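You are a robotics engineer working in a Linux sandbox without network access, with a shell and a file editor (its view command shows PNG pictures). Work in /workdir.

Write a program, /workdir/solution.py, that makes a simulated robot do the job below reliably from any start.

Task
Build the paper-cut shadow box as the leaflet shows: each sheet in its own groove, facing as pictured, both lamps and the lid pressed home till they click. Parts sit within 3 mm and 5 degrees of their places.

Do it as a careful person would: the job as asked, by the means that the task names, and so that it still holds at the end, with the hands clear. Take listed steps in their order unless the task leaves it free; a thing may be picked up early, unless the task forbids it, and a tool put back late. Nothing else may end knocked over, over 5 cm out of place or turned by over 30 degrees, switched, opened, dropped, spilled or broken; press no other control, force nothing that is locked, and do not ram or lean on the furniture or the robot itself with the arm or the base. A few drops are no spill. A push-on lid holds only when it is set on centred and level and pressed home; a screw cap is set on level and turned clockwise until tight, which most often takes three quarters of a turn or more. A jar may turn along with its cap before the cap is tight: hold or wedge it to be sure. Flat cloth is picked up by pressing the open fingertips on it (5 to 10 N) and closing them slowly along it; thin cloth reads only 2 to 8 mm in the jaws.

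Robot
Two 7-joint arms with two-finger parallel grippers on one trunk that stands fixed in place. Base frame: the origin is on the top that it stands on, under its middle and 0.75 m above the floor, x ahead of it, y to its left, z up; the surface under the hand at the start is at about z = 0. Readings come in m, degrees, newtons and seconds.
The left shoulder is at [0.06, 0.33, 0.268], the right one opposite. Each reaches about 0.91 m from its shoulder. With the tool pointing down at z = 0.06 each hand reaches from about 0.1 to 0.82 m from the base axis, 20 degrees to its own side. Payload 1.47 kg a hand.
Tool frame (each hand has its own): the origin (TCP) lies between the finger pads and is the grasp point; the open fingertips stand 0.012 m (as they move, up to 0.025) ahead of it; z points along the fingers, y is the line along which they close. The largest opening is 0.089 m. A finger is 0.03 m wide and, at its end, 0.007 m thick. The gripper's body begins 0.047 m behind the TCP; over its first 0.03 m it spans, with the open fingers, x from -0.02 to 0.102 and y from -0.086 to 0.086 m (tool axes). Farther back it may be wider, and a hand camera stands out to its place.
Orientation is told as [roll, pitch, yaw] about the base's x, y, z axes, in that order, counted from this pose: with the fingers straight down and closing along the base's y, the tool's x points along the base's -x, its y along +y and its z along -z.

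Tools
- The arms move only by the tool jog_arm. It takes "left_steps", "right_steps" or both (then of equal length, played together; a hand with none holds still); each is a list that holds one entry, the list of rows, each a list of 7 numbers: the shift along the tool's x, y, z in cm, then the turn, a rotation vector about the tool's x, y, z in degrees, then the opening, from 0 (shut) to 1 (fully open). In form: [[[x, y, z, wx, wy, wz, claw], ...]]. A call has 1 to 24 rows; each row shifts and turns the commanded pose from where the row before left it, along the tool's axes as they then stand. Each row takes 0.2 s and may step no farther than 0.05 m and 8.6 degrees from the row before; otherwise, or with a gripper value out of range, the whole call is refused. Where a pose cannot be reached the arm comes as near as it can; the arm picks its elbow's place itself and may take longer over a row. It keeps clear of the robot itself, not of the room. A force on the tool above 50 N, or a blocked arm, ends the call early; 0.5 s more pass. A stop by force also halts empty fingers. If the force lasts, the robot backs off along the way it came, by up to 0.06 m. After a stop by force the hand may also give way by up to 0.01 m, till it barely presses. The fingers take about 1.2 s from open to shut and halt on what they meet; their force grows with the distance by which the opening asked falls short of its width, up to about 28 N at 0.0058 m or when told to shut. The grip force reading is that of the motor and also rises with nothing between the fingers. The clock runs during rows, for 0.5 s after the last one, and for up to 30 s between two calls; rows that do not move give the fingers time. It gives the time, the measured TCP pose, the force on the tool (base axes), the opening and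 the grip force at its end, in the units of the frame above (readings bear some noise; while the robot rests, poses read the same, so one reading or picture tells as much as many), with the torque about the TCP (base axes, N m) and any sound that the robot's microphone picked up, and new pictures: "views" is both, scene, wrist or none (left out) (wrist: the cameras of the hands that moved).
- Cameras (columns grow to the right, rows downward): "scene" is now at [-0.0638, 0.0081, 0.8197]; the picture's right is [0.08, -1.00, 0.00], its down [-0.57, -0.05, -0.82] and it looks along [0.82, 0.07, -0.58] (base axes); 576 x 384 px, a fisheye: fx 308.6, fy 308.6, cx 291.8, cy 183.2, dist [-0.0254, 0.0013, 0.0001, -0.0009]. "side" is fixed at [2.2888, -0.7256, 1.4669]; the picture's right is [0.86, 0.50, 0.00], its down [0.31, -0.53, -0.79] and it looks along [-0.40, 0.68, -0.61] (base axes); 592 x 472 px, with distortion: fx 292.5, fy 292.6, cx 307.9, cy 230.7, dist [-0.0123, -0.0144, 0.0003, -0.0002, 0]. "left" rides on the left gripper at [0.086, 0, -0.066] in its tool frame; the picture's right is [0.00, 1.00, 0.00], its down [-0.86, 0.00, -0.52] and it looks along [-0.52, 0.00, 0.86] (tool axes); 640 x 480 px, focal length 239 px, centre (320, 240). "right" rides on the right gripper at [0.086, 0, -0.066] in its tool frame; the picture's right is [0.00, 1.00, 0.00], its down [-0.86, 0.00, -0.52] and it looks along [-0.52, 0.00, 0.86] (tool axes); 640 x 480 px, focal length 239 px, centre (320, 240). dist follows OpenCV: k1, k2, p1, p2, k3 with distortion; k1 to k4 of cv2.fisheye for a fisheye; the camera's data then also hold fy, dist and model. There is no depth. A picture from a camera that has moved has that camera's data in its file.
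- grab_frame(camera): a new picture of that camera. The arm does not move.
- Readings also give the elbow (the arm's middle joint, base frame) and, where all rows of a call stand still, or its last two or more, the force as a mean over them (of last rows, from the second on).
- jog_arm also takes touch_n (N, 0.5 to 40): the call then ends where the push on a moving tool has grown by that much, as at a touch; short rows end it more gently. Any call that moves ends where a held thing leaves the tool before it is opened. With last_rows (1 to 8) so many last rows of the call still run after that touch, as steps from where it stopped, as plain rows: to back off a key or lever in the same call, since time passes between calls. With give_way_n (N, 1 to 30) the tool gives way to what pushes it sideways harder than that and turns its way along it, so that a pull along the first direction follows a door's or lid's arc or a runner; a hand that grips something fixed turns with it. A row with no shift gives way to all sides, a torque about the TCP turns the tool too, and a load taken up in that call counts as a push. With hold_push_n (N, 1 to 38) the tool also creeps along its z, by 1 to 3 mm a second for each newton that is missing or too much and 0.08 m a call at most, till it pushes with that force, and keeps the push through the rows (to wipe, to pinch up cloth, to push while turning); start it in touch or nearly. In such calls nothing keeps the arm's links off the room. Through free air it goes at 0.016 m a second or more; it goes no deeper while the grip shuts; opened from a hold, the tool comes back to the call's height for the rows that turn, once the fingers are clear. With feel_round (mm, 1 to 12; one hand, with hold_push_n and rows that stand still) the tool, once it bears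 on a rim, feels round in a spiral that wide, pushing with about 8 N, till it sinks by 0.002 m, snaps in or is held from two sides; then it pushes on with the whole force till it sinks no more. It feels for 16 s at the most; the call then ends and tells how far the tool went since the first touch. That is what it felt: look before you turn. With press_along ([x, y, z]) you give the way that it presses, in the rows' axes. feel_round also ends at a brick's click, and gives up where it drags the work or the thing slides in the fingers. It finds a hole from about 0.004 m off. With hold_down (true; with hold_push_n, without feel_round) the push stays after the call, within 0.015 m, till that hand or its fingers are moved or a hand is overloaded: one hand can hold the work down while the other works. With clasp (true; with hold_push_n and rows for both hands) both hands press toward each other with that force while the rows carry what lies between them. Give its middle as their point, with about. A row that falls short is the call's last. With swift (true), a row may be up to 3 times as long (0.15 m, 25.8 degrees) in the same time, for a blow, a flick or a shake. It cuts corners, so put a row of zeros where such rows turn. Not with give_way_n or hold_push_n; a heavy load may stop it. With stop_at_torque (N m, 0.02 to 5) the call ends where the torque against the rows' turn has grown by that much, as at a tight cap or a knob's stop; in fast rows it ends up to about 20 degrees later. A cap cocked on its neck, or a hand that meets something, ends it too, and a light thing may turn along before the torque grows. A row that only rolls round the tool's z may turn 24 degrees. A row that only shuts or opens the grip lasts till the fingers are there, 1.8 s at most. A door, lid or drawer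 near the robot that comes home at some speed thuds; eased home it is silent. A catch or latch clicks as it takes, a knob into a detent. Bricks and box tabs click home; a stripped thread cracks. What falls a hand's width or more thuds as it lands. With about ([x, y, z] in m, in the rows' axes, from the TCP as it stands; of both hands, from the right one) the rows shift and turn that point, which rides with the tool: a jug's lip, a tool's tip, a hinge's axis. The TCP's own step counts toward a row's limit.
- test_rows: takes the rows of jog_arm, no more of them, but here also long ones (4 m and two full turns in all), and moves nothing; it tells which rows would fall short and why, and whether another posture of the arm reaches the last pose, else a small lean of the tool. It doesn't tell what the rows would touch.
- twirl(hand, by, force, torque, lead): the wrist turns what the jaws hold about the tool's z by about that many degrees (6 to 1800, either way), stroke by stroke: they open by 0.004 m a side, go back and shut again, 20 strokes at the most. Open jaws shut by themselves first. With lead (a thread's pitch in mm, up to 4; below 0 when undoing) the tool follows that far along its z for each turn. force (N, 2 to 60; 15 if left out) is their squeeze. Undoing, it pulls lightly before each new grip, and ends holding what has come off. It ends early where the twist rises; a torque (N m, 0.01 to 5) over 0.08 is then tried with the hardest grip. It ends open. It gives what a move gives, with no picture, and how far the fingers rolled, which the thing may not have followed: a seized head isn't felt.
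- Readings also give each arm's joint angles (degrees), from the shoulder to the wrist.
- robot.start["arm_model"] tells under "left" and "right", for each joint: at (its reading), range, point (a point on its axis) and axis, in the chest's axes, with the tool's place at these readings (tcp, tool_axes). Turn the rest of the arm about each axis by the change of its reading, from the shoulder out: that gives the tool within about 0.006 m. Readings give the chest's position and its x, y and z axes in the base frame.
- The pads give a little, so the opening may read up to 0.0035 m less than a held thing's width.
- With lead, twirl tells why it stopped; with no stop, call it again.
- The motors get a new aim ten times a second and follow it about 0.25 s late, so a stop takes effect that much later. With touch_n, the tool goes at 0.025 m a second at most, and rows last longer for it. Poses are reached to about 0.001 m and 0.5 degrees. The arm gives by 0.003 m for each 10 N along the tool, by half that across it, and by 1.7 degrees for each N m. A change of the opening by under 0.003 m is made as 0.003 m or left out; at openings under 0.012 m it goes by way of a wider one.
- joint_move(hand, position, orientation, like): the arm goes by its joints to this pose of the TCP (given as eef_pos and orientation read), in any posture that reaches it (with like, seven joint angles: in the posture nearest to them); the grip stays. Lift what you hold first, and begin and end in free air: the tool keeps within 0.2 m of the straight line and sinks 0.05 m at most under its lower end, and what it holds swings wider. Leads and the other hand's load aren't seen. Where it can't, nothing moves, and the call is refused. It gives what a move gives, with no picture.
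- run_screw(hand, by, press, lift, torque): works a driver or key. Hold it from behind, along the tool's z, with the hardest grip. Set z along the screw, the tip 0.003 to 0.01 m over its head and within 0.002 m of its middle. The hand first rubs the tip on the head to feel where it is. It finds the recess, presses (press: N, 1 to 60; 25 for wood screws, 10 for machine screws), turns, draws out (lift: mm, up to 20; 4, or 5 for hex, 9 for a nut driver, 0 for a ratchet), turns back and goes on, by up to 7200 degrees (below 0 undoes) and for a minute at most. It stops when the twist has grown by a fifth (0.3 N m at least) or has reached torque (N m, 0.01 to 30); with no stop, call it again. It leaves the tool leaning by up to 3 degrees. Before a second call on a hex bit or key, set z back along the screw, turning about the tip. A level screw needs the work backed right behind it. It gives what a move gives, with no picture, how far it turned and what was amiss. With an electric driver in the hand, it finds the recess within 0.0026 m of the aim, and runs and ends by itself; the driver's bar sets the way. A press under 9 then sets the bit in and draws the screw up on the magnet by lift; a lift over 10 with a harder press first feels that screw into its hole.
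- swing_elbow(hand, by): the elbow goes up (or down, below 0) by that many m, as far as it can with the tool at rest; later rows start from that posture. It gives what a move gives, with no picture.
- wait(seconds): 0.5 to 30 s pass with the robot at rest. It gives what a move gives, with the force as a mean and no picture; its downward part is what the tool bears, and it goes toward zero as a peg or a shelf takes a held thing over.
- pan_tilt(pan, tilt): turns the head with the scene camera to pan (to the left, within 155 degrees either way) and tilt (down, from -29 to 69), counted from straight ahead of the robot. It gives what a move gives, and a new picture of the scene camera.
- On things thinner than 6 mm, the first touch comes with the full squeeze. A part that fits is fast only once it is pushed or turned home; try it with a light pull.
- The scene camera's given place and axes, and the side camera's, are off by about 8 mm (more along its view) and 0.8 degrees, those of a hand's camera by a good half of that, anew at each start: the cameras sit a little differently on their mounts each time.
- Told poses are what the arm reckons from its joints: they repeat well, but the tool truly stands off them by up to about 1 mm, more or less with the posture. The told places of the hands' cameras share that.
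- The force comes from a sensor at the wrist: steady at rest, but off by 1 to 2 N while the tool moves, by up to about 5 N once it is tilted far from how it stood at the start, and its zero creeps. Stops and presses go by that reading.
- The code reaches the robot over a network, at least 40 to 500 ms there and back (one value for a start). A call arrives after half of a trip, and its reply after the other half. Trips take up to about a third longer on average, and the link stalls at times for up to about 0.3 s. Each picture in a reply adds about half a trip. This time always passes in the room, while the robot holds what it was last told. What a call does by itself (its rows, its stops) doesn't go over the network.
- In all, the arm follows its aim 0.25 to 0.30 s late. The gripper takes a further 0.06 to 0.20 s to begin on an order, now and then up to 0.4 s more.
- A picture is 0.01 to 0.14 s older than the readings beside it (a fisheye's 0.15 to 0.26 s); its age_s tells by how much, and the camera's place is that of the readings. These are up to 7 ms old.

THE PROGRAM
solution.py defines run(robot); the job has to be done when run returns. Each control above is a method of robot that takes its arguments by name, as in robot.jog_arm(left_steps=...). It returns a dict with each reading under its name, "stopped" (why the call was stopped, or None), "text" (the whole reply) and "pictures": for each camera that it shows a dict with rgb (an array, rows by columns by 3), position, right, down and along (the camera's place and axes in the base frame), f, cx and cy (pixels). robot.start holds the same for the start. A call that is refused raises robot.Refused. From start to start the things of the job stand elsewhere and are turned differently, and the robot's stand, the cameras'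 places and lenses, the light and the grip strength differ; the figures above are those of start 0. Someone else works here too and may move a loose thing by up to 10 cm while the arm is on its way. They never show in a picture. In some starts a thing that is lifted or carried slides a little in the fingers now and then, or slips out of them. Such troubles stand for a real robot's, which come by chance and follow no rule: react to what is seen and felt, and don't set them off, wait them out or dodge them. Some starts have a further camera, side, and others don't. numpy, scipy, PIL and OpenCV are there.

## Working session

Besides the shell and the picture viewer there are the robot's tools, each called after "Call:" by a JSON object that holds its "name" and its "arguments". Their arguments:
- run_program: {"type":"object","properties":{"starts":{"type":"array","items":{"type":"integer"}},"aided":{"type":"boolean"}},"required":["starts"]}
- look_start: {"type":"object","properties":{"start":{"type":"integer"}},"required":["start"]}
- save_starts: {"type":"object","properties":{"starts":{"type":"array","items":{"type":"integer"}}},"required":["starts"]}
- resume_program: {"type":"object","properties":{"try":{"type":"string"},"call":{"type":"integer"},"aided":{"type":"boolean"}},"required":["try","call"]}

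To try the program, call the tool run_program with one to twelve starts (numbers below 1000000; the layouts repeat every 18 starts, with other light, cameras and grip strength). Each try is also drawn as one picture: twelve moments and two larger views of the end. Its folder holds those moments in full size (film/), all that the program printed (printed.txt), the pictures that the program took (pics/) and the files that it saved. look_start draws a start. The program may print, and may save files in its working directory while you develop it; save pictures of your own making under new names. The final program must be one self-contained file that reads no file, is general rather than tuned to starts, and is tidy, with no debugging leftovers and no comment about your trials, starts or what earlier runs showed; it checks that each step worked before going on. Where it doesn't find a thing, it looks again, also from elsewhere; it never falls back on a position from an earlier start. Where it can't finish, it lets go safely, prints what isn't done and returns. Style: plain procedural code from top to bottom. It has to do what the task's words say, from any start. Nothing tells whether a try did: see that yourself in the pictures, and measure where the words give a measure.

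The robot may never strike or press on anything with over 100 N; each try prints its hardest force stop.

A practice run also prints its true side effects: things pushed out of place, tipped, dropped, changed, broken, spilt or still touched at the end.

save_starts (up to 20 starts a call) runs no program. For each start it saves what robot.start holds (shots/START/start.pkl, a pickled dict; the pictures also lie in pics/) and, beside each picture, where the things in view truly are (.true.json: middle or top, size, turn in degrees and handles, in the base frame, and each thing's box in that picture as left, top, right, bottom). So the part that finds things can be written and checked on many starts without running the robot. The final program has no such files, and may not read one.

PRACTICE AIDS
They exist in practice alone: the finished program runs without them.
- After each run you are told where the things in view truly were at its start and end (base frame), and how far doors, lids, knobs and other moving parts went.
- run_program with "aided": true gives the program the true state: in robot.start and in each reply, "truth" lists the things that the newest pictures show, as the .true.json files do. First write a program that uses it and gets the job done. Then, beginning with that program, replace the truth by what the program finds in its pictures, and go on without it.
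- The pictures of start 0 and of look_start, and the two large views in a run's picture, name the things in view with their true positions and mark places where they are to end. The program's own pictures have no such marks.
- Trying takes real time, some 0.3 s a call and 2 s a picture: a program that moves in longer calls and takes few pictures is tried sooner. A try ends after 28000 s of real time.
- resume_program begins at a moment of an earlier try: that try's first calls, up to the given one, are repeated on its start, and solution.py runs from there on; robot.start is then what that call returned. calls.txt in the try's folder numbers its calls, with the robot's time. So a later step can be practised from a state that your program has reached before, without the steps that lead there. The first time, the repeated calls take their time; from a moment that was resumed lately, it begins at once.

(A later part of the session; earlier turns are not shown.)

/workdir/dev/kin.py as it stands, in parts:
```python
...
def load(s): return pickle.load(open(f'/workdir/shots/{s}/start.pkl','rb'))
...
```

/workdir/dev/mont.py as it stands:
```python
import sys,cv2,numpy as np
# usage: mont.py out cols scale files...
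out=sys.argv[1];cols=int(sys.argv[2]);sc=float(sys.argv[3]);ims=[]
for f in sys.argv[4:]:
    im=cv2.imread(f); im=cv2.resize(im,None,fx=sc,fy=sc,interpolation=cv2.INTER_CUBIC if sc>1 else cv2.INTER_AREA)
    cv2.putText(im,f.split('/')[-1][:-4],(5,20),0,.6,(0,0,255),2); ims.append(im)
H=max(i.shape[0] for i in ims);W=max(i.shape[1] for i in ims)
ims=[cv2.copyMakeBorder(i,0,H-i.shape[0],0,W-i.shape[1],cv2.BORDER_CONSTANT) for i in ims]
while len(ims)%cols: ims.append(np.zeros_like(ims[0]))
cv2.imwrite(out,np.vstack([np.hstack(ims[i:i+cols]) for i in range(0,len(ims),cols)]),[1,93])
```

View /workdir/view/a.jpg

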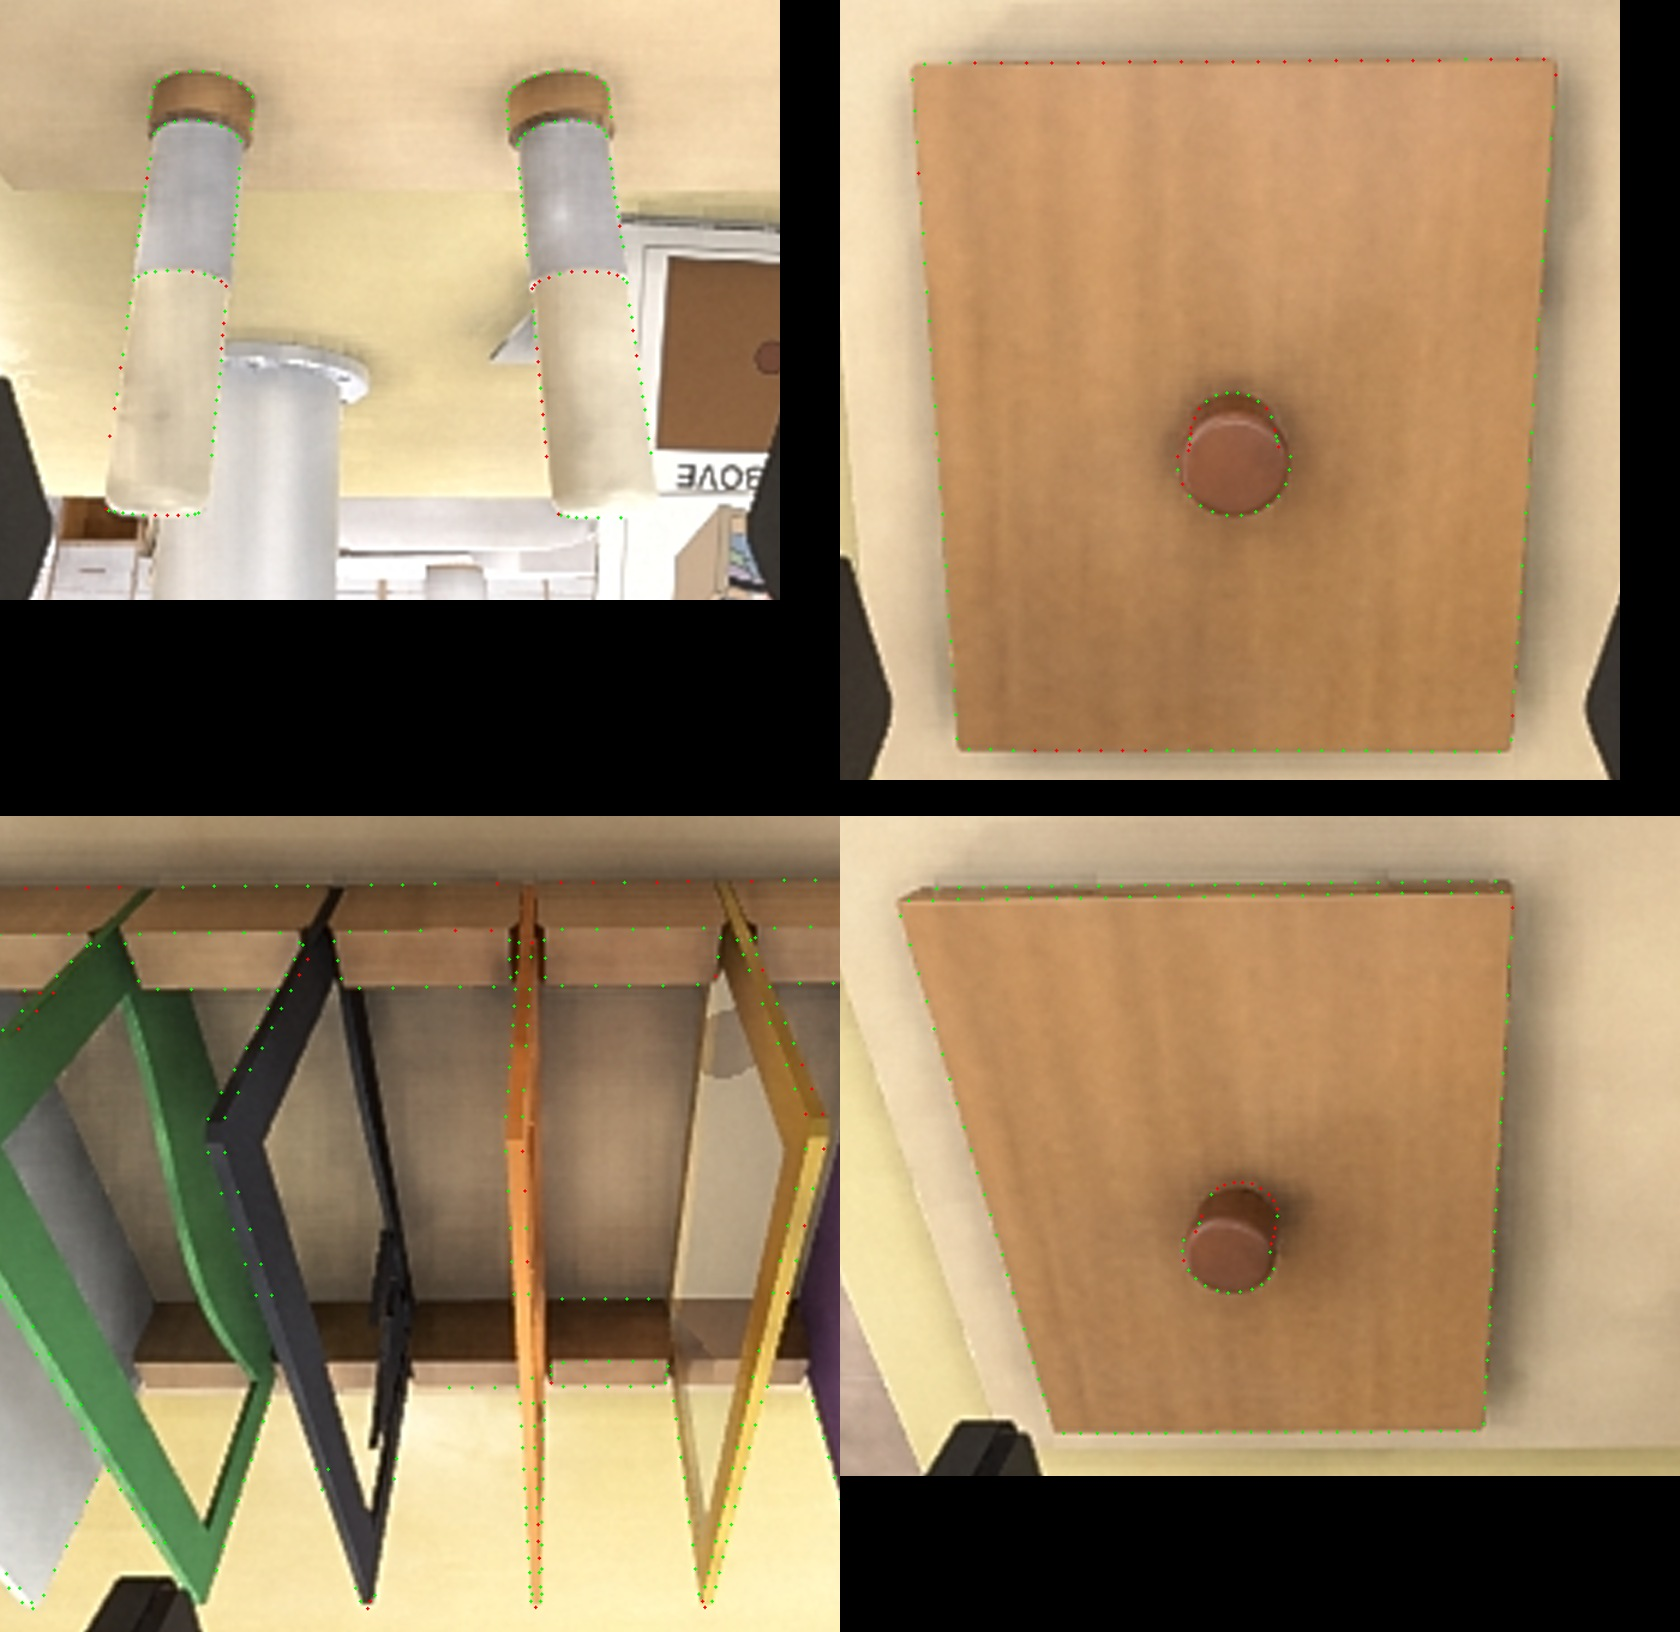

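Call:
{"name": "save_starts", "arguments": {"starts": [18,19,20,21,22,23,24,25,26,27,28,29,30,31,32,33,34,35,41,59]}}

```text
shots/18: start.pkl, pics/000_scene.true.json, pics/000_right.true.json, pics/000_left.true.json, pics/000_side.true.json
shots/19: start.pkl, pics/000_scene.true.json, pics/000_right.true.json, pics/000_left.true.json, pics/000_side.true.json
shots/20: start.pkl, pics/000_scene.true.json, pics/000_right.true.json, pics/000_left.true.json, pics/000_side.true.json
shots/21: start.pkl, pics/000_scene.true.json, pics/000_right.true.json, pics/000_left.true.json, pics/000_side.true.json
shots/22: start.pkl, pics/000_scene.true.json, pics/000_right.true.json, pics/000_left.true.json, pics/000_side.true.json
shots/23: start.pkl, pics/000_scene.true.json, pics/000_right.true.json, pics/000_left.true.json, pics/000_side.true.json
shots/24: start.pkl, pics/000_scene.true.json, pics/000_right.true.json, pics/000_left.true.json, pics/000_side.true.json
shots/25: start.pkl, pics/000_scene.true.json, pics/000_right.true.json, pics/000_left.true.json, pics/000_side.true.json
shots/26: start.pkl, pics/000_scene.true.json, pics/000_right.true.json, pics/000_left.true.json, pics/000_side.true.json
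shots/27: start.pkl, pics/000_scene.true.json, pics/000_right.true.json, pics/000_left.true.json, pics/000_side.true.json
shots/28: start.pkl, pics/000_scene.true.json, pics/000_right.true.json, pics/000_left.true.json, pics/000_side.true.json
shots/29: start.pkl, pics/000_scene.true.json, pics/000_right.true.json, pics/000_left.true.json, pics/000_side.true.json
shots/30: start.pkl, pics/000_scene.true.json, pics/000_right.true.json, pics/000_left.true.json, pics/000_side.true.json
shots/31: start.pkl, pics/000_scene.true.json, pics/000_right.true.json, pics/000_left.true.json, pics/000_side.true.json
shots/32: start.pkl, pics/000_scene.true.json, pics/000_right.true.json, pics/000_left.true.json, pics/000_side.true.json
shots/33: start.pkl, pics/000_scene.true.json, pics/000_right.true.json, pics/000_left.true.json, pics/000_side.true.json
shots/34: start.pkl, pics/000_scene.true.json, pics/000_right.true.json, pics/000_left.true.json, pics/000_side.true.json
shots/35: start.pkl, pics/000_scene.true.json, pics/000_right.true.json, pics/000_left.true.json, pics/000_side.true.json
shots/41: start.pkl, pics/000_scene.true.json, pics/000_right.true.json, pics/000_left.true.json, pics/000_side.true.json
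shots/59: start.pkl, pics/000_scene.true.json, pics/000_right.true.json, pics/000_left.true.json, pics/000_side.true.json
```

```bash
cd /workdir; python3 -c "
import json,pickle,glob,os
for s in [0,18,1,19,5,23,41,59,17,35,13,31]:
    d=pickle.load(open(f'shots/{s}/start.pkl','rb'))
    T={}
    for c in d['pictures']:
        for t in json.load(open(f'shots/{s}/pics/000_{c}.true.json'))['things']:
            T[(t['name'],tuple(t.get('centre',[0])))]=t
    print(s,d['left_eef_pos'],d['right_eef_pos'],list(d['pictures']),[(t['name'][:8],t['centre'],t['yaw'],t['tilt']) for t in T.values() if t['name'] in('grooved frame','battery lamp','oak lid','leaflet')])
"; python3 dev/mont.py view/a.jpg 3 1 shots/{5,23,41}/pics/000_left.png shots/{5,23,41}/pics/000_scene.png
```

```text
0 [0.3648, 0.1397, 0.3848] [0.5495, -0.3299, 0.3575] ['scene', 'right', 'left', 'side'] [('grooved ', [0.61, 0.051, 0.074], 93.0, 0), ('battery ', [0.479, 0.233, 0.061], 93.0, 0), ('battery ', [0.474, 0.323, 0.061], 93.0, 0), ('oak lid', [0.614, 0.305, 0.031], 162.0, 0), ('leaflet', [0.288, 0.101, 0.133], 97.0, 0)]
18 [0.4159, 0.2036, 0.3037] [0.5497, -0.3304, 0.3031] ['scene', 'right', 'left', 'side'] [('grooved ', [0.61, 0.051, 0.074], 93.0, 0), ('battery ', [0.479, 0.233, 0.061], 93.0, 0), ('battery ', [0.474, 0.323, 0.061], 93.0, 0), ('oak lid', [0.614, 0.305, 0.031], 162.0, 0), ('leaflet', [0.288, 0.101, 0.133], 97.0, 0)]
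1 [0.3615, 0.1502, 0.3855] [0.3461, -0.1836, 0.3937] ['scene', 'right', 'left', 'side'] [('grooved ', [0.51, 0.051, 0.074], 93.0, 0), ('battery ', [0.379, 0.233, 0.061], 93.0, 0), ('battery ', [0.374, 0.323, 0.061], 93.0, 0), ('oak lid', [0.555, 0.278, 0.031], -90.0, 0), ('leaflet', [0.187, 0.016, 0.133], 94.0, 0)]
19 [0.4282, 0.1763, 0.3073] [0.3558, -0.6002, 0.3464] ['scene', 'right', 'left', 'side'] [('grooved ', [0.51, 0.051, 0.074], 93.0, 0), ('battery ', [0.379, 0.234, 0.061], 93.0, 0), ('battery ', [0.374, 0.323, 0.061], 93.0, 0), ('oak lid', [0.555, 0.278, 0.031], -90.0, 0), ('leaflet', [0.187, 0.017, 0.133], 94.0, 0)]
5 [0.3852, 0.0692, 0.3343] [0.3513, -0.7562, 0.3391] ['scene', 'right', 'left', 'side'] [('grooved ', [0.691, -0.095, 0.074], 102.0, 0), ('battery ', [0.56, 0.146, 0.023], 138.0, 90), ('battery ', [0.521, 0.19, 0.063], 91.0, 22), ('oak lid', [0.706, 0.155, 0.031], 163.0, 0), ('leaflet', [0.353, 0.0, 0.039], -172.0, 116)]
23 [0.3186, 0.0297, 0.3996] [0.3516, -0.7559, 0.358] ['scene', 'right', 'left', 'side'] [('grooved ', [0.691, -0.095, 0.074], 102.0, 0), ('battery ', [0.56, 0.146, 0.023], 138.0, 90), ('battery ', [0.521, 0.19, 0.063], 91.0, 22), ('oak lid', [0.706, 0.155, 0.031], 163.0, 0), ('leaflet', [0.353, 0.0, 0.039], -172.0, 116)]
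41 [0.3836, 0.0789, 0.3787] [0.3586, -0.2931, 0.3575] ['scene', 'right', 'left', 'side'] [('grooved ', [0.691, -0.095, 0.074], 102.0, 0), ('battery ', [0.56, 0.146, 0.023], 138.0, 90), ('battery ', [0.521, 0.19, 0.063], 91.0, 22), ('oak lid', [0.706, 0.155, 0.031], 163.0, 0), ('leaflet', [0.353, 0.0, 0.039], -172.0, 116)]
59 [0.3901, 0.0365, 0.2911] [0.3512, -0.7561, 0.3469] ['scene', 'right', 'left', 'side'] [('grooved ', [0.691, -0.095, 0.074], 102.0, 0), ('battery ', [0.56, 0.146, 0.023], 138.0, 90), ('battery ', [0.521, 0.19, 0.063], 91.0, 22), ('oak lid', [0.706, 0.155, 0.031], 163.0, 0), ('leaflet', [0.353, 0.0, 0.039], -172.0, 116)]
17 [0.3648, 0.1423, 0.3169] [0.5501, -0.3302, 0.3183] ['scene', 'right', 'left', 'side'] [('grooved ', [0.66, 0.001, 0.074], 93.0, 0), ('battery ', [0.529, 0.183, 0.061], 93.0, 0), ('battery ', [0.524, 0.273, 0.061], 93.0, 0), ('oak lid', [0.687, 0.238, 0.031], 127.0, 0), ('leaflet', [0.32, 0.084, 0.133], 100.0, 0)]
35 [0.3694, 0.1293, 0.3207] [0.4341, -0.3297, 0.3205] ['scene', 'right', 'left', 'side'] [('grooved ', [0.66, 0.001, 0.074], 93.0, 0), ('battery ', [0.529, 0.183, 0.061], 93.0, 0), ('battery ', [0.524, 0.273, 0.061], 93.0, 0), ('oak lid', [0.687, 0.238, 0.031], 127.0, 0), ('leaflet', [0.32, 0.084, 0.133], 100.0, 0)]
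13 [0.4778, 0.2639, 0.2924] [0.4339, -0.3297, 0.2926] ['scene', 'right', 'left', 'side'] [('grooved ', [0.61, 0.051, 0.074], 93.0, 0), ('battery ', [0.479, 0.233, 0.061], 93.0, 0), ('battery ', [0.474, 0.323, 0.061], 93.0, 0), ('oak lid', [0.703, 0.333, 0.03], -78.0, 5), ('leaflet', [0.287, 0.089, 0.133], 89.0, 0)]
31 [0.3404, 0.1934, 0.3754] [0.5501, -0.3296, 0.3577] ['scene', 'right', 'left', 'side'] [('grooved ', [0.61, 0.051, 0.074], 93.0, 0), ('battery ', [0.479, 0.233, 0.061], 93.0, 0), ('battery ', [0.474, 0.323, 0.061], 93.0, 0), ('oak lid', [0.703, 0.333, 0.03], -78.0, 5), ('leaflet', [0.286, 0.089, 0.133], 89.0, 0)]
```

View /workdir/view/a.jpg

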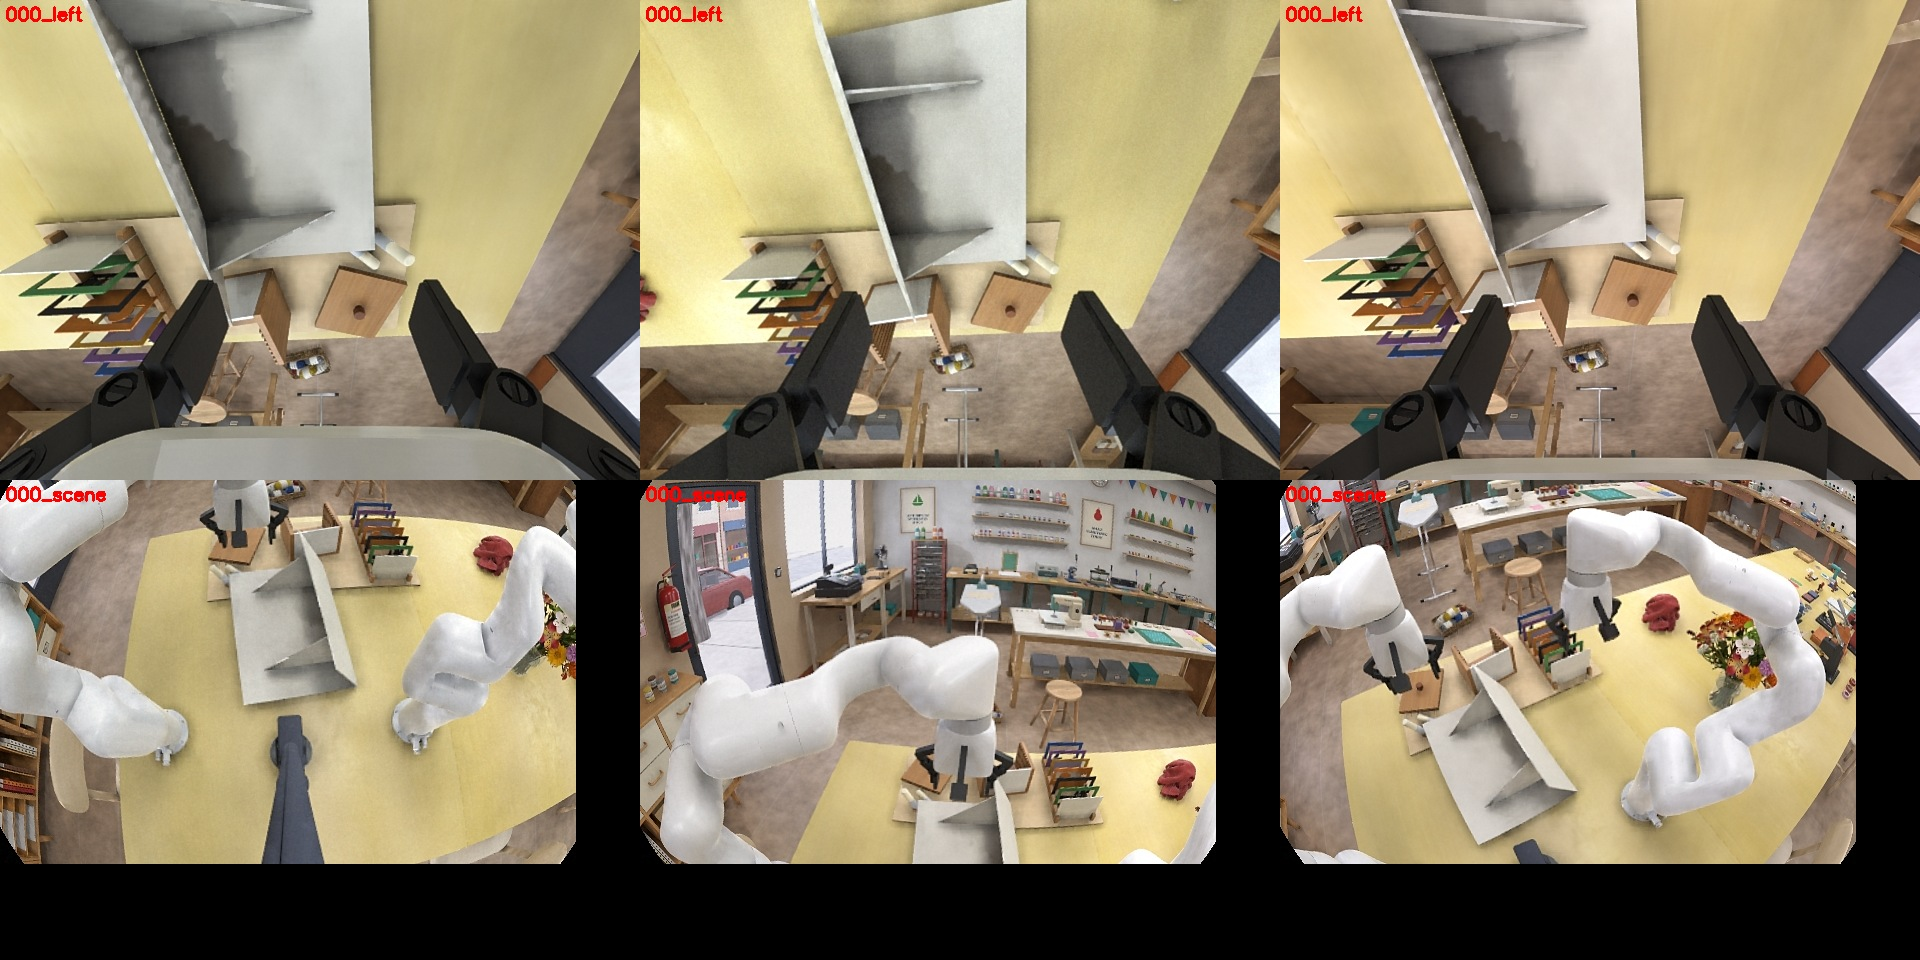

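```bash
cd /workdir && ls -R dev runs | head -120 && cat dev/base.py && cat dev/kin.py
```

```text
dev:
base.py
crop.py
fit.py
kin.py
m_frame.py
m_rest.py
mont.py
reach.py

runs:
002_start4
003_start9

runs/002_start4:
calls.txt
film
film.png
pics
printed.txt
solution.py
x_a.pkl
x_a.png
x_f0.pkl
x_f0.png
x_f1.pkl
x_f1.png
x_f2.pkl
x_f2.png
x_f3.pkl
x_f3.png
x_f4.pkl
x_f4.png
x_f5.pkl
x_f5.png
x_f6.pkl
x_f6.png
x_lamps.pkl
x_lamps.png
x_leaf0.pkl
x_leaf0.png
x_leaf1.pkl
x_leaf1.png
x_leaf2.pkl
x_leaf2.png
x_lid.pkl
x_lid.png
x_r0.pkl
x_r0.png
x_r1.pkl
x_r1.png
x_r2.pkl
x_r2.png
x_r3.pkl
x_r3.png

runs/002_start4/film:
00_0s.png
01_6s.png
02_6s.png
03_12s.png
04_19s.png
05_19s.png
06_24s.png
07_24s.png
08_31s.png
09_36s.png
10_36s.png
11_37s.png

runs/002_start4/pics:
000_left.json
000_left.png
000_right.json
000_right.png
000_scene.json
000_scene.png
000_side.json
000_side.png
001_left.json
001_left.png
006_left.json
006_left.png
008_left.json
008_left.png
010_left.json
010_left.png
014_left.json
014_left.png
016_left.json
016_left.png
018_left.json
018_left.png
020_left.json
020_left.png
023_left.json
023_left.png
025_left.json
025_left.png
028_left.json
028_left.png
030_left.json
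030_left.png
032_left.json
032_left.png
035_right.json
035_right.png
037_right.json
037_right.png
039_right.json
039_right.png
042_right.json
042_right.png

runs/003_start9:
calls.txt
film
film.png
pics
printed.txt
import numpy as np, pickle, cv2
from scipy.spatial.transform import Rotation as Rot
R0=np.diag([-1.,1,-1])
np.set_printoptions(precision=4,suppress=True,linewidth=200)
def rot(rpy): return Rot.from_euler('xyz',rpy,degrees=True).as_matrix()@R0
def rpy_of(R): return Rot.from_matrix(R@R0).as_euler('xyz',degrees=True)
def about(a,deg): return Rot.from_rotvec(np.array(a,float)*np.radians(deg)).as_matrix()
def tool(yaw,lean=0,side=0): return rot([0,0,yaw])@about([0,1,0],lean)@about([1,0,0],side)
S={}
def init(robot):
    S['robot']=robot; S['r']=robot.start; S['n']=0
    S['claw']={h:min(1,robot.start[h+'_opening']/0.0887) for h in('left','right')}
    S['cmd']={h:pose(h) for h in('left','right')}
def pose(h):
    r=S['r']; return np.array(r[h+'_eef_pos']),rot(r[h+'_orientation'])
def rows_to(p0,Ra,p1,Rb,claw,step=0.04,turn=8):
    rv=Rot.from_matrix(Ra.T@Rb).as_rotvec()
    n=int(max(1,np.ceil(np.linalg.norm(p1-p0)/step),np.ceil(np.degrees(np.linalg.norm(rv))/turn)))
    rows=[];R=Ra
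    for i in range(n):
        rows.append([*(R.T@(p1-p0)/n*100),*np.degrees(rv/n),claw])
        R=R@Rot.from_rotvec(rv/n).as_matrix()
    return [[float(x) for x in r] for r in rows]
def extra():
    return [l for l in S['r']['text'].split('\n') if not l.startswith(('left_','right_','clock','chest','head','left joints','right joints'))]
def brief(h,tag=''):
    r=S['r']; p,R=pose(h); pc,Rc=S['cmd'][h]
    print(tag,'t',r['clock'],r[h+'_eef_pos'],'err',np.round((p-pc)*1000,1),np.round(Rot.from_matrix(R@Rc.T).as_rotvec(degrees=True),1),'F',r[h+'_ft_force'],'T',r[h+'_wrist_torque'],'op',r[h+'_opening'],r[h+'_grasp_force'],'q',np.round(r[h+'_joint angles']).astype(int),extra() or '')
def go(h,p,R=None,claw=None,step=0.04,rest=2,**kw):
    p0,Ra=S['cmd'][h]
    if claw is not None: S['claw'][h]=claw
    Rb=Ra if R is None else R
    p=p0 if p is None else np.array(p,float)
    rows=rows_to(p0,Ra,p,Rb,S['claw'][h],step)+[[0,0,0,0,0,0,S['claw'][h]]]*rest
    S['cmd'][h]=(p,Rb)
    for i in range(0,len(rows),24):
        S['r']=S['robot'].jog_arm(**{h+'_steps':[rows[i:i+24]]},**kw)
        if S['r']['stopped']: break
    brief(h,f'go {h[0]}')
    if S['r']['stopped']: S['cmd'][h]=pose(h)
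    return S['r']
def jm(h,p,R,like=None):
    kw={} if like is None else {'like':[float(x) for x in like]}
    S['r']=S['robot'].joint_move(hand=h,position=[float(x) for x in p],orientation=[float(x) for x in rpy_of(R)],**kw)
    S['cmd'][h]=(np.array(p,float),R); brief(h,f'jm {h[0]}')
def wait(h,t=0.5):
    S['r']=S['robot'].wait(seconds=t); brief(h,'wait')
def snap(h,name):
    r=S['robot'].grab_frame(camera=h)
    pic=r['pictures'][h]
    pickle.dump({'pic':pic,'r':{k:v for k,v in S['r'].items() if k!='pictures'},'truth':r.get('truth')},open(f'x_{name}.pkl','wb'))
    cv2.imwrite(f'x_{name}.png',pic['rgb'][:,:,::-1])
    return r
import numpy as np, pickle
from scipy.spatial.transform import Rotation as Rot
R0=np.diag([-1.,1,-1])
def rot(rpy): return Rot.from_euler('xyz',rpy,degrees=True).as_matrix()@R0
def load(s): return pickle.load(open(f'/workdir/shots/{s}/start.pkl','rb'))
def fk(m,q,chest=np.array([0,0,.268])):
    T=np.eye(4); pts=[]; axs=[]
    for i in range(7):
        a=np.array(m['axis'][i]);a/=np.linalg.norm(a);p=np.array(m['point'][i])
        pts.append(T[:3,:3]@p+T[:3,3]+chest); axs.append(T[:3,:3]@a)
        R=Rot.from_rotvec(a*np.radians(q[i]-m['at'][i])).as_matrix()
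        A=np.eye(4);A[:3,:3]=R;A[:3,3]=p-R@p
        T=T@A
    return T[:3,:3]@np.array(m['tcp'])+T[:3,3]+chest, T[:3,:3]@np.array(m['tool_axes']).T, np.array(pts), np.array(axs)

def rodr(a,t):
    K=np.array([[0,-a[2],a[1]],[a[2],0,-a[0]],[-a[1],a[0],0]])
    return np.eye(3)+np.sin(t)*K+(1-np.cos(t))*K@K
class Arm:
    def __init__(s,m):
        s.m=m; s.ax=np.array(m['axis']); s.ax/=np.linalg.norm(s.ax,axis=1)[:,None]
        s.pt=np.array(m['point'])+[0,0,.268]; s.at=np.array(m['at']); s.tcp=np.array(m['tcp'])+[0,0,.268]; s.R=np.array(m['tool_axes']).T
        s.lo,s.hi=np.array(m['range']).T
    def fk(s,q):
        R=np.eye(3);t=np.zeros(3);P=[];A=[]
        for i in range(7):
            P.append(R@s.pt[i]+t);A.append(R@s.ax[i])
            Ri=rodr(s.ax[i],np.radians(q[i]-s.at[i]))
            t=t+R@(s.pt[i]-Ri@s.pt[i]);R=R@Ri
        return R@s.tcp+t,R@s.R,np.array(P),np.array(A)
    def ik(s,p,R,q0,fix3=True,it=60):
        q=np.array(q0,float)
        for _ in range(it):
            pp,RR,P,A=s.fk(q)
            e=np.r_[p-pp,0.3*Rot.from_matrix(R@RR.T).as_rotvec()]
            if np.linalg.norm(e)<1e-5: break
            J=np.vstack([np.cross(A,pp-P).T,0.3*A.T])
            if fix3: J[:,2]=0
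            dq=np.degrees(J.T@np.linalg.solve(J@J.T+(1e-5+0.02*np.linalg.norm(e)**1)*np.eye(6)*0.1,e))
            dq*=min(1,20/np.abs(dq).max())
            q=q+dq
            q[:6]=np.clip(q[:6],s.lo[:6],s.hi[:6]); q[6]=(q[6]+180)%360-180
        return q,np.linalg.norm(e)
```

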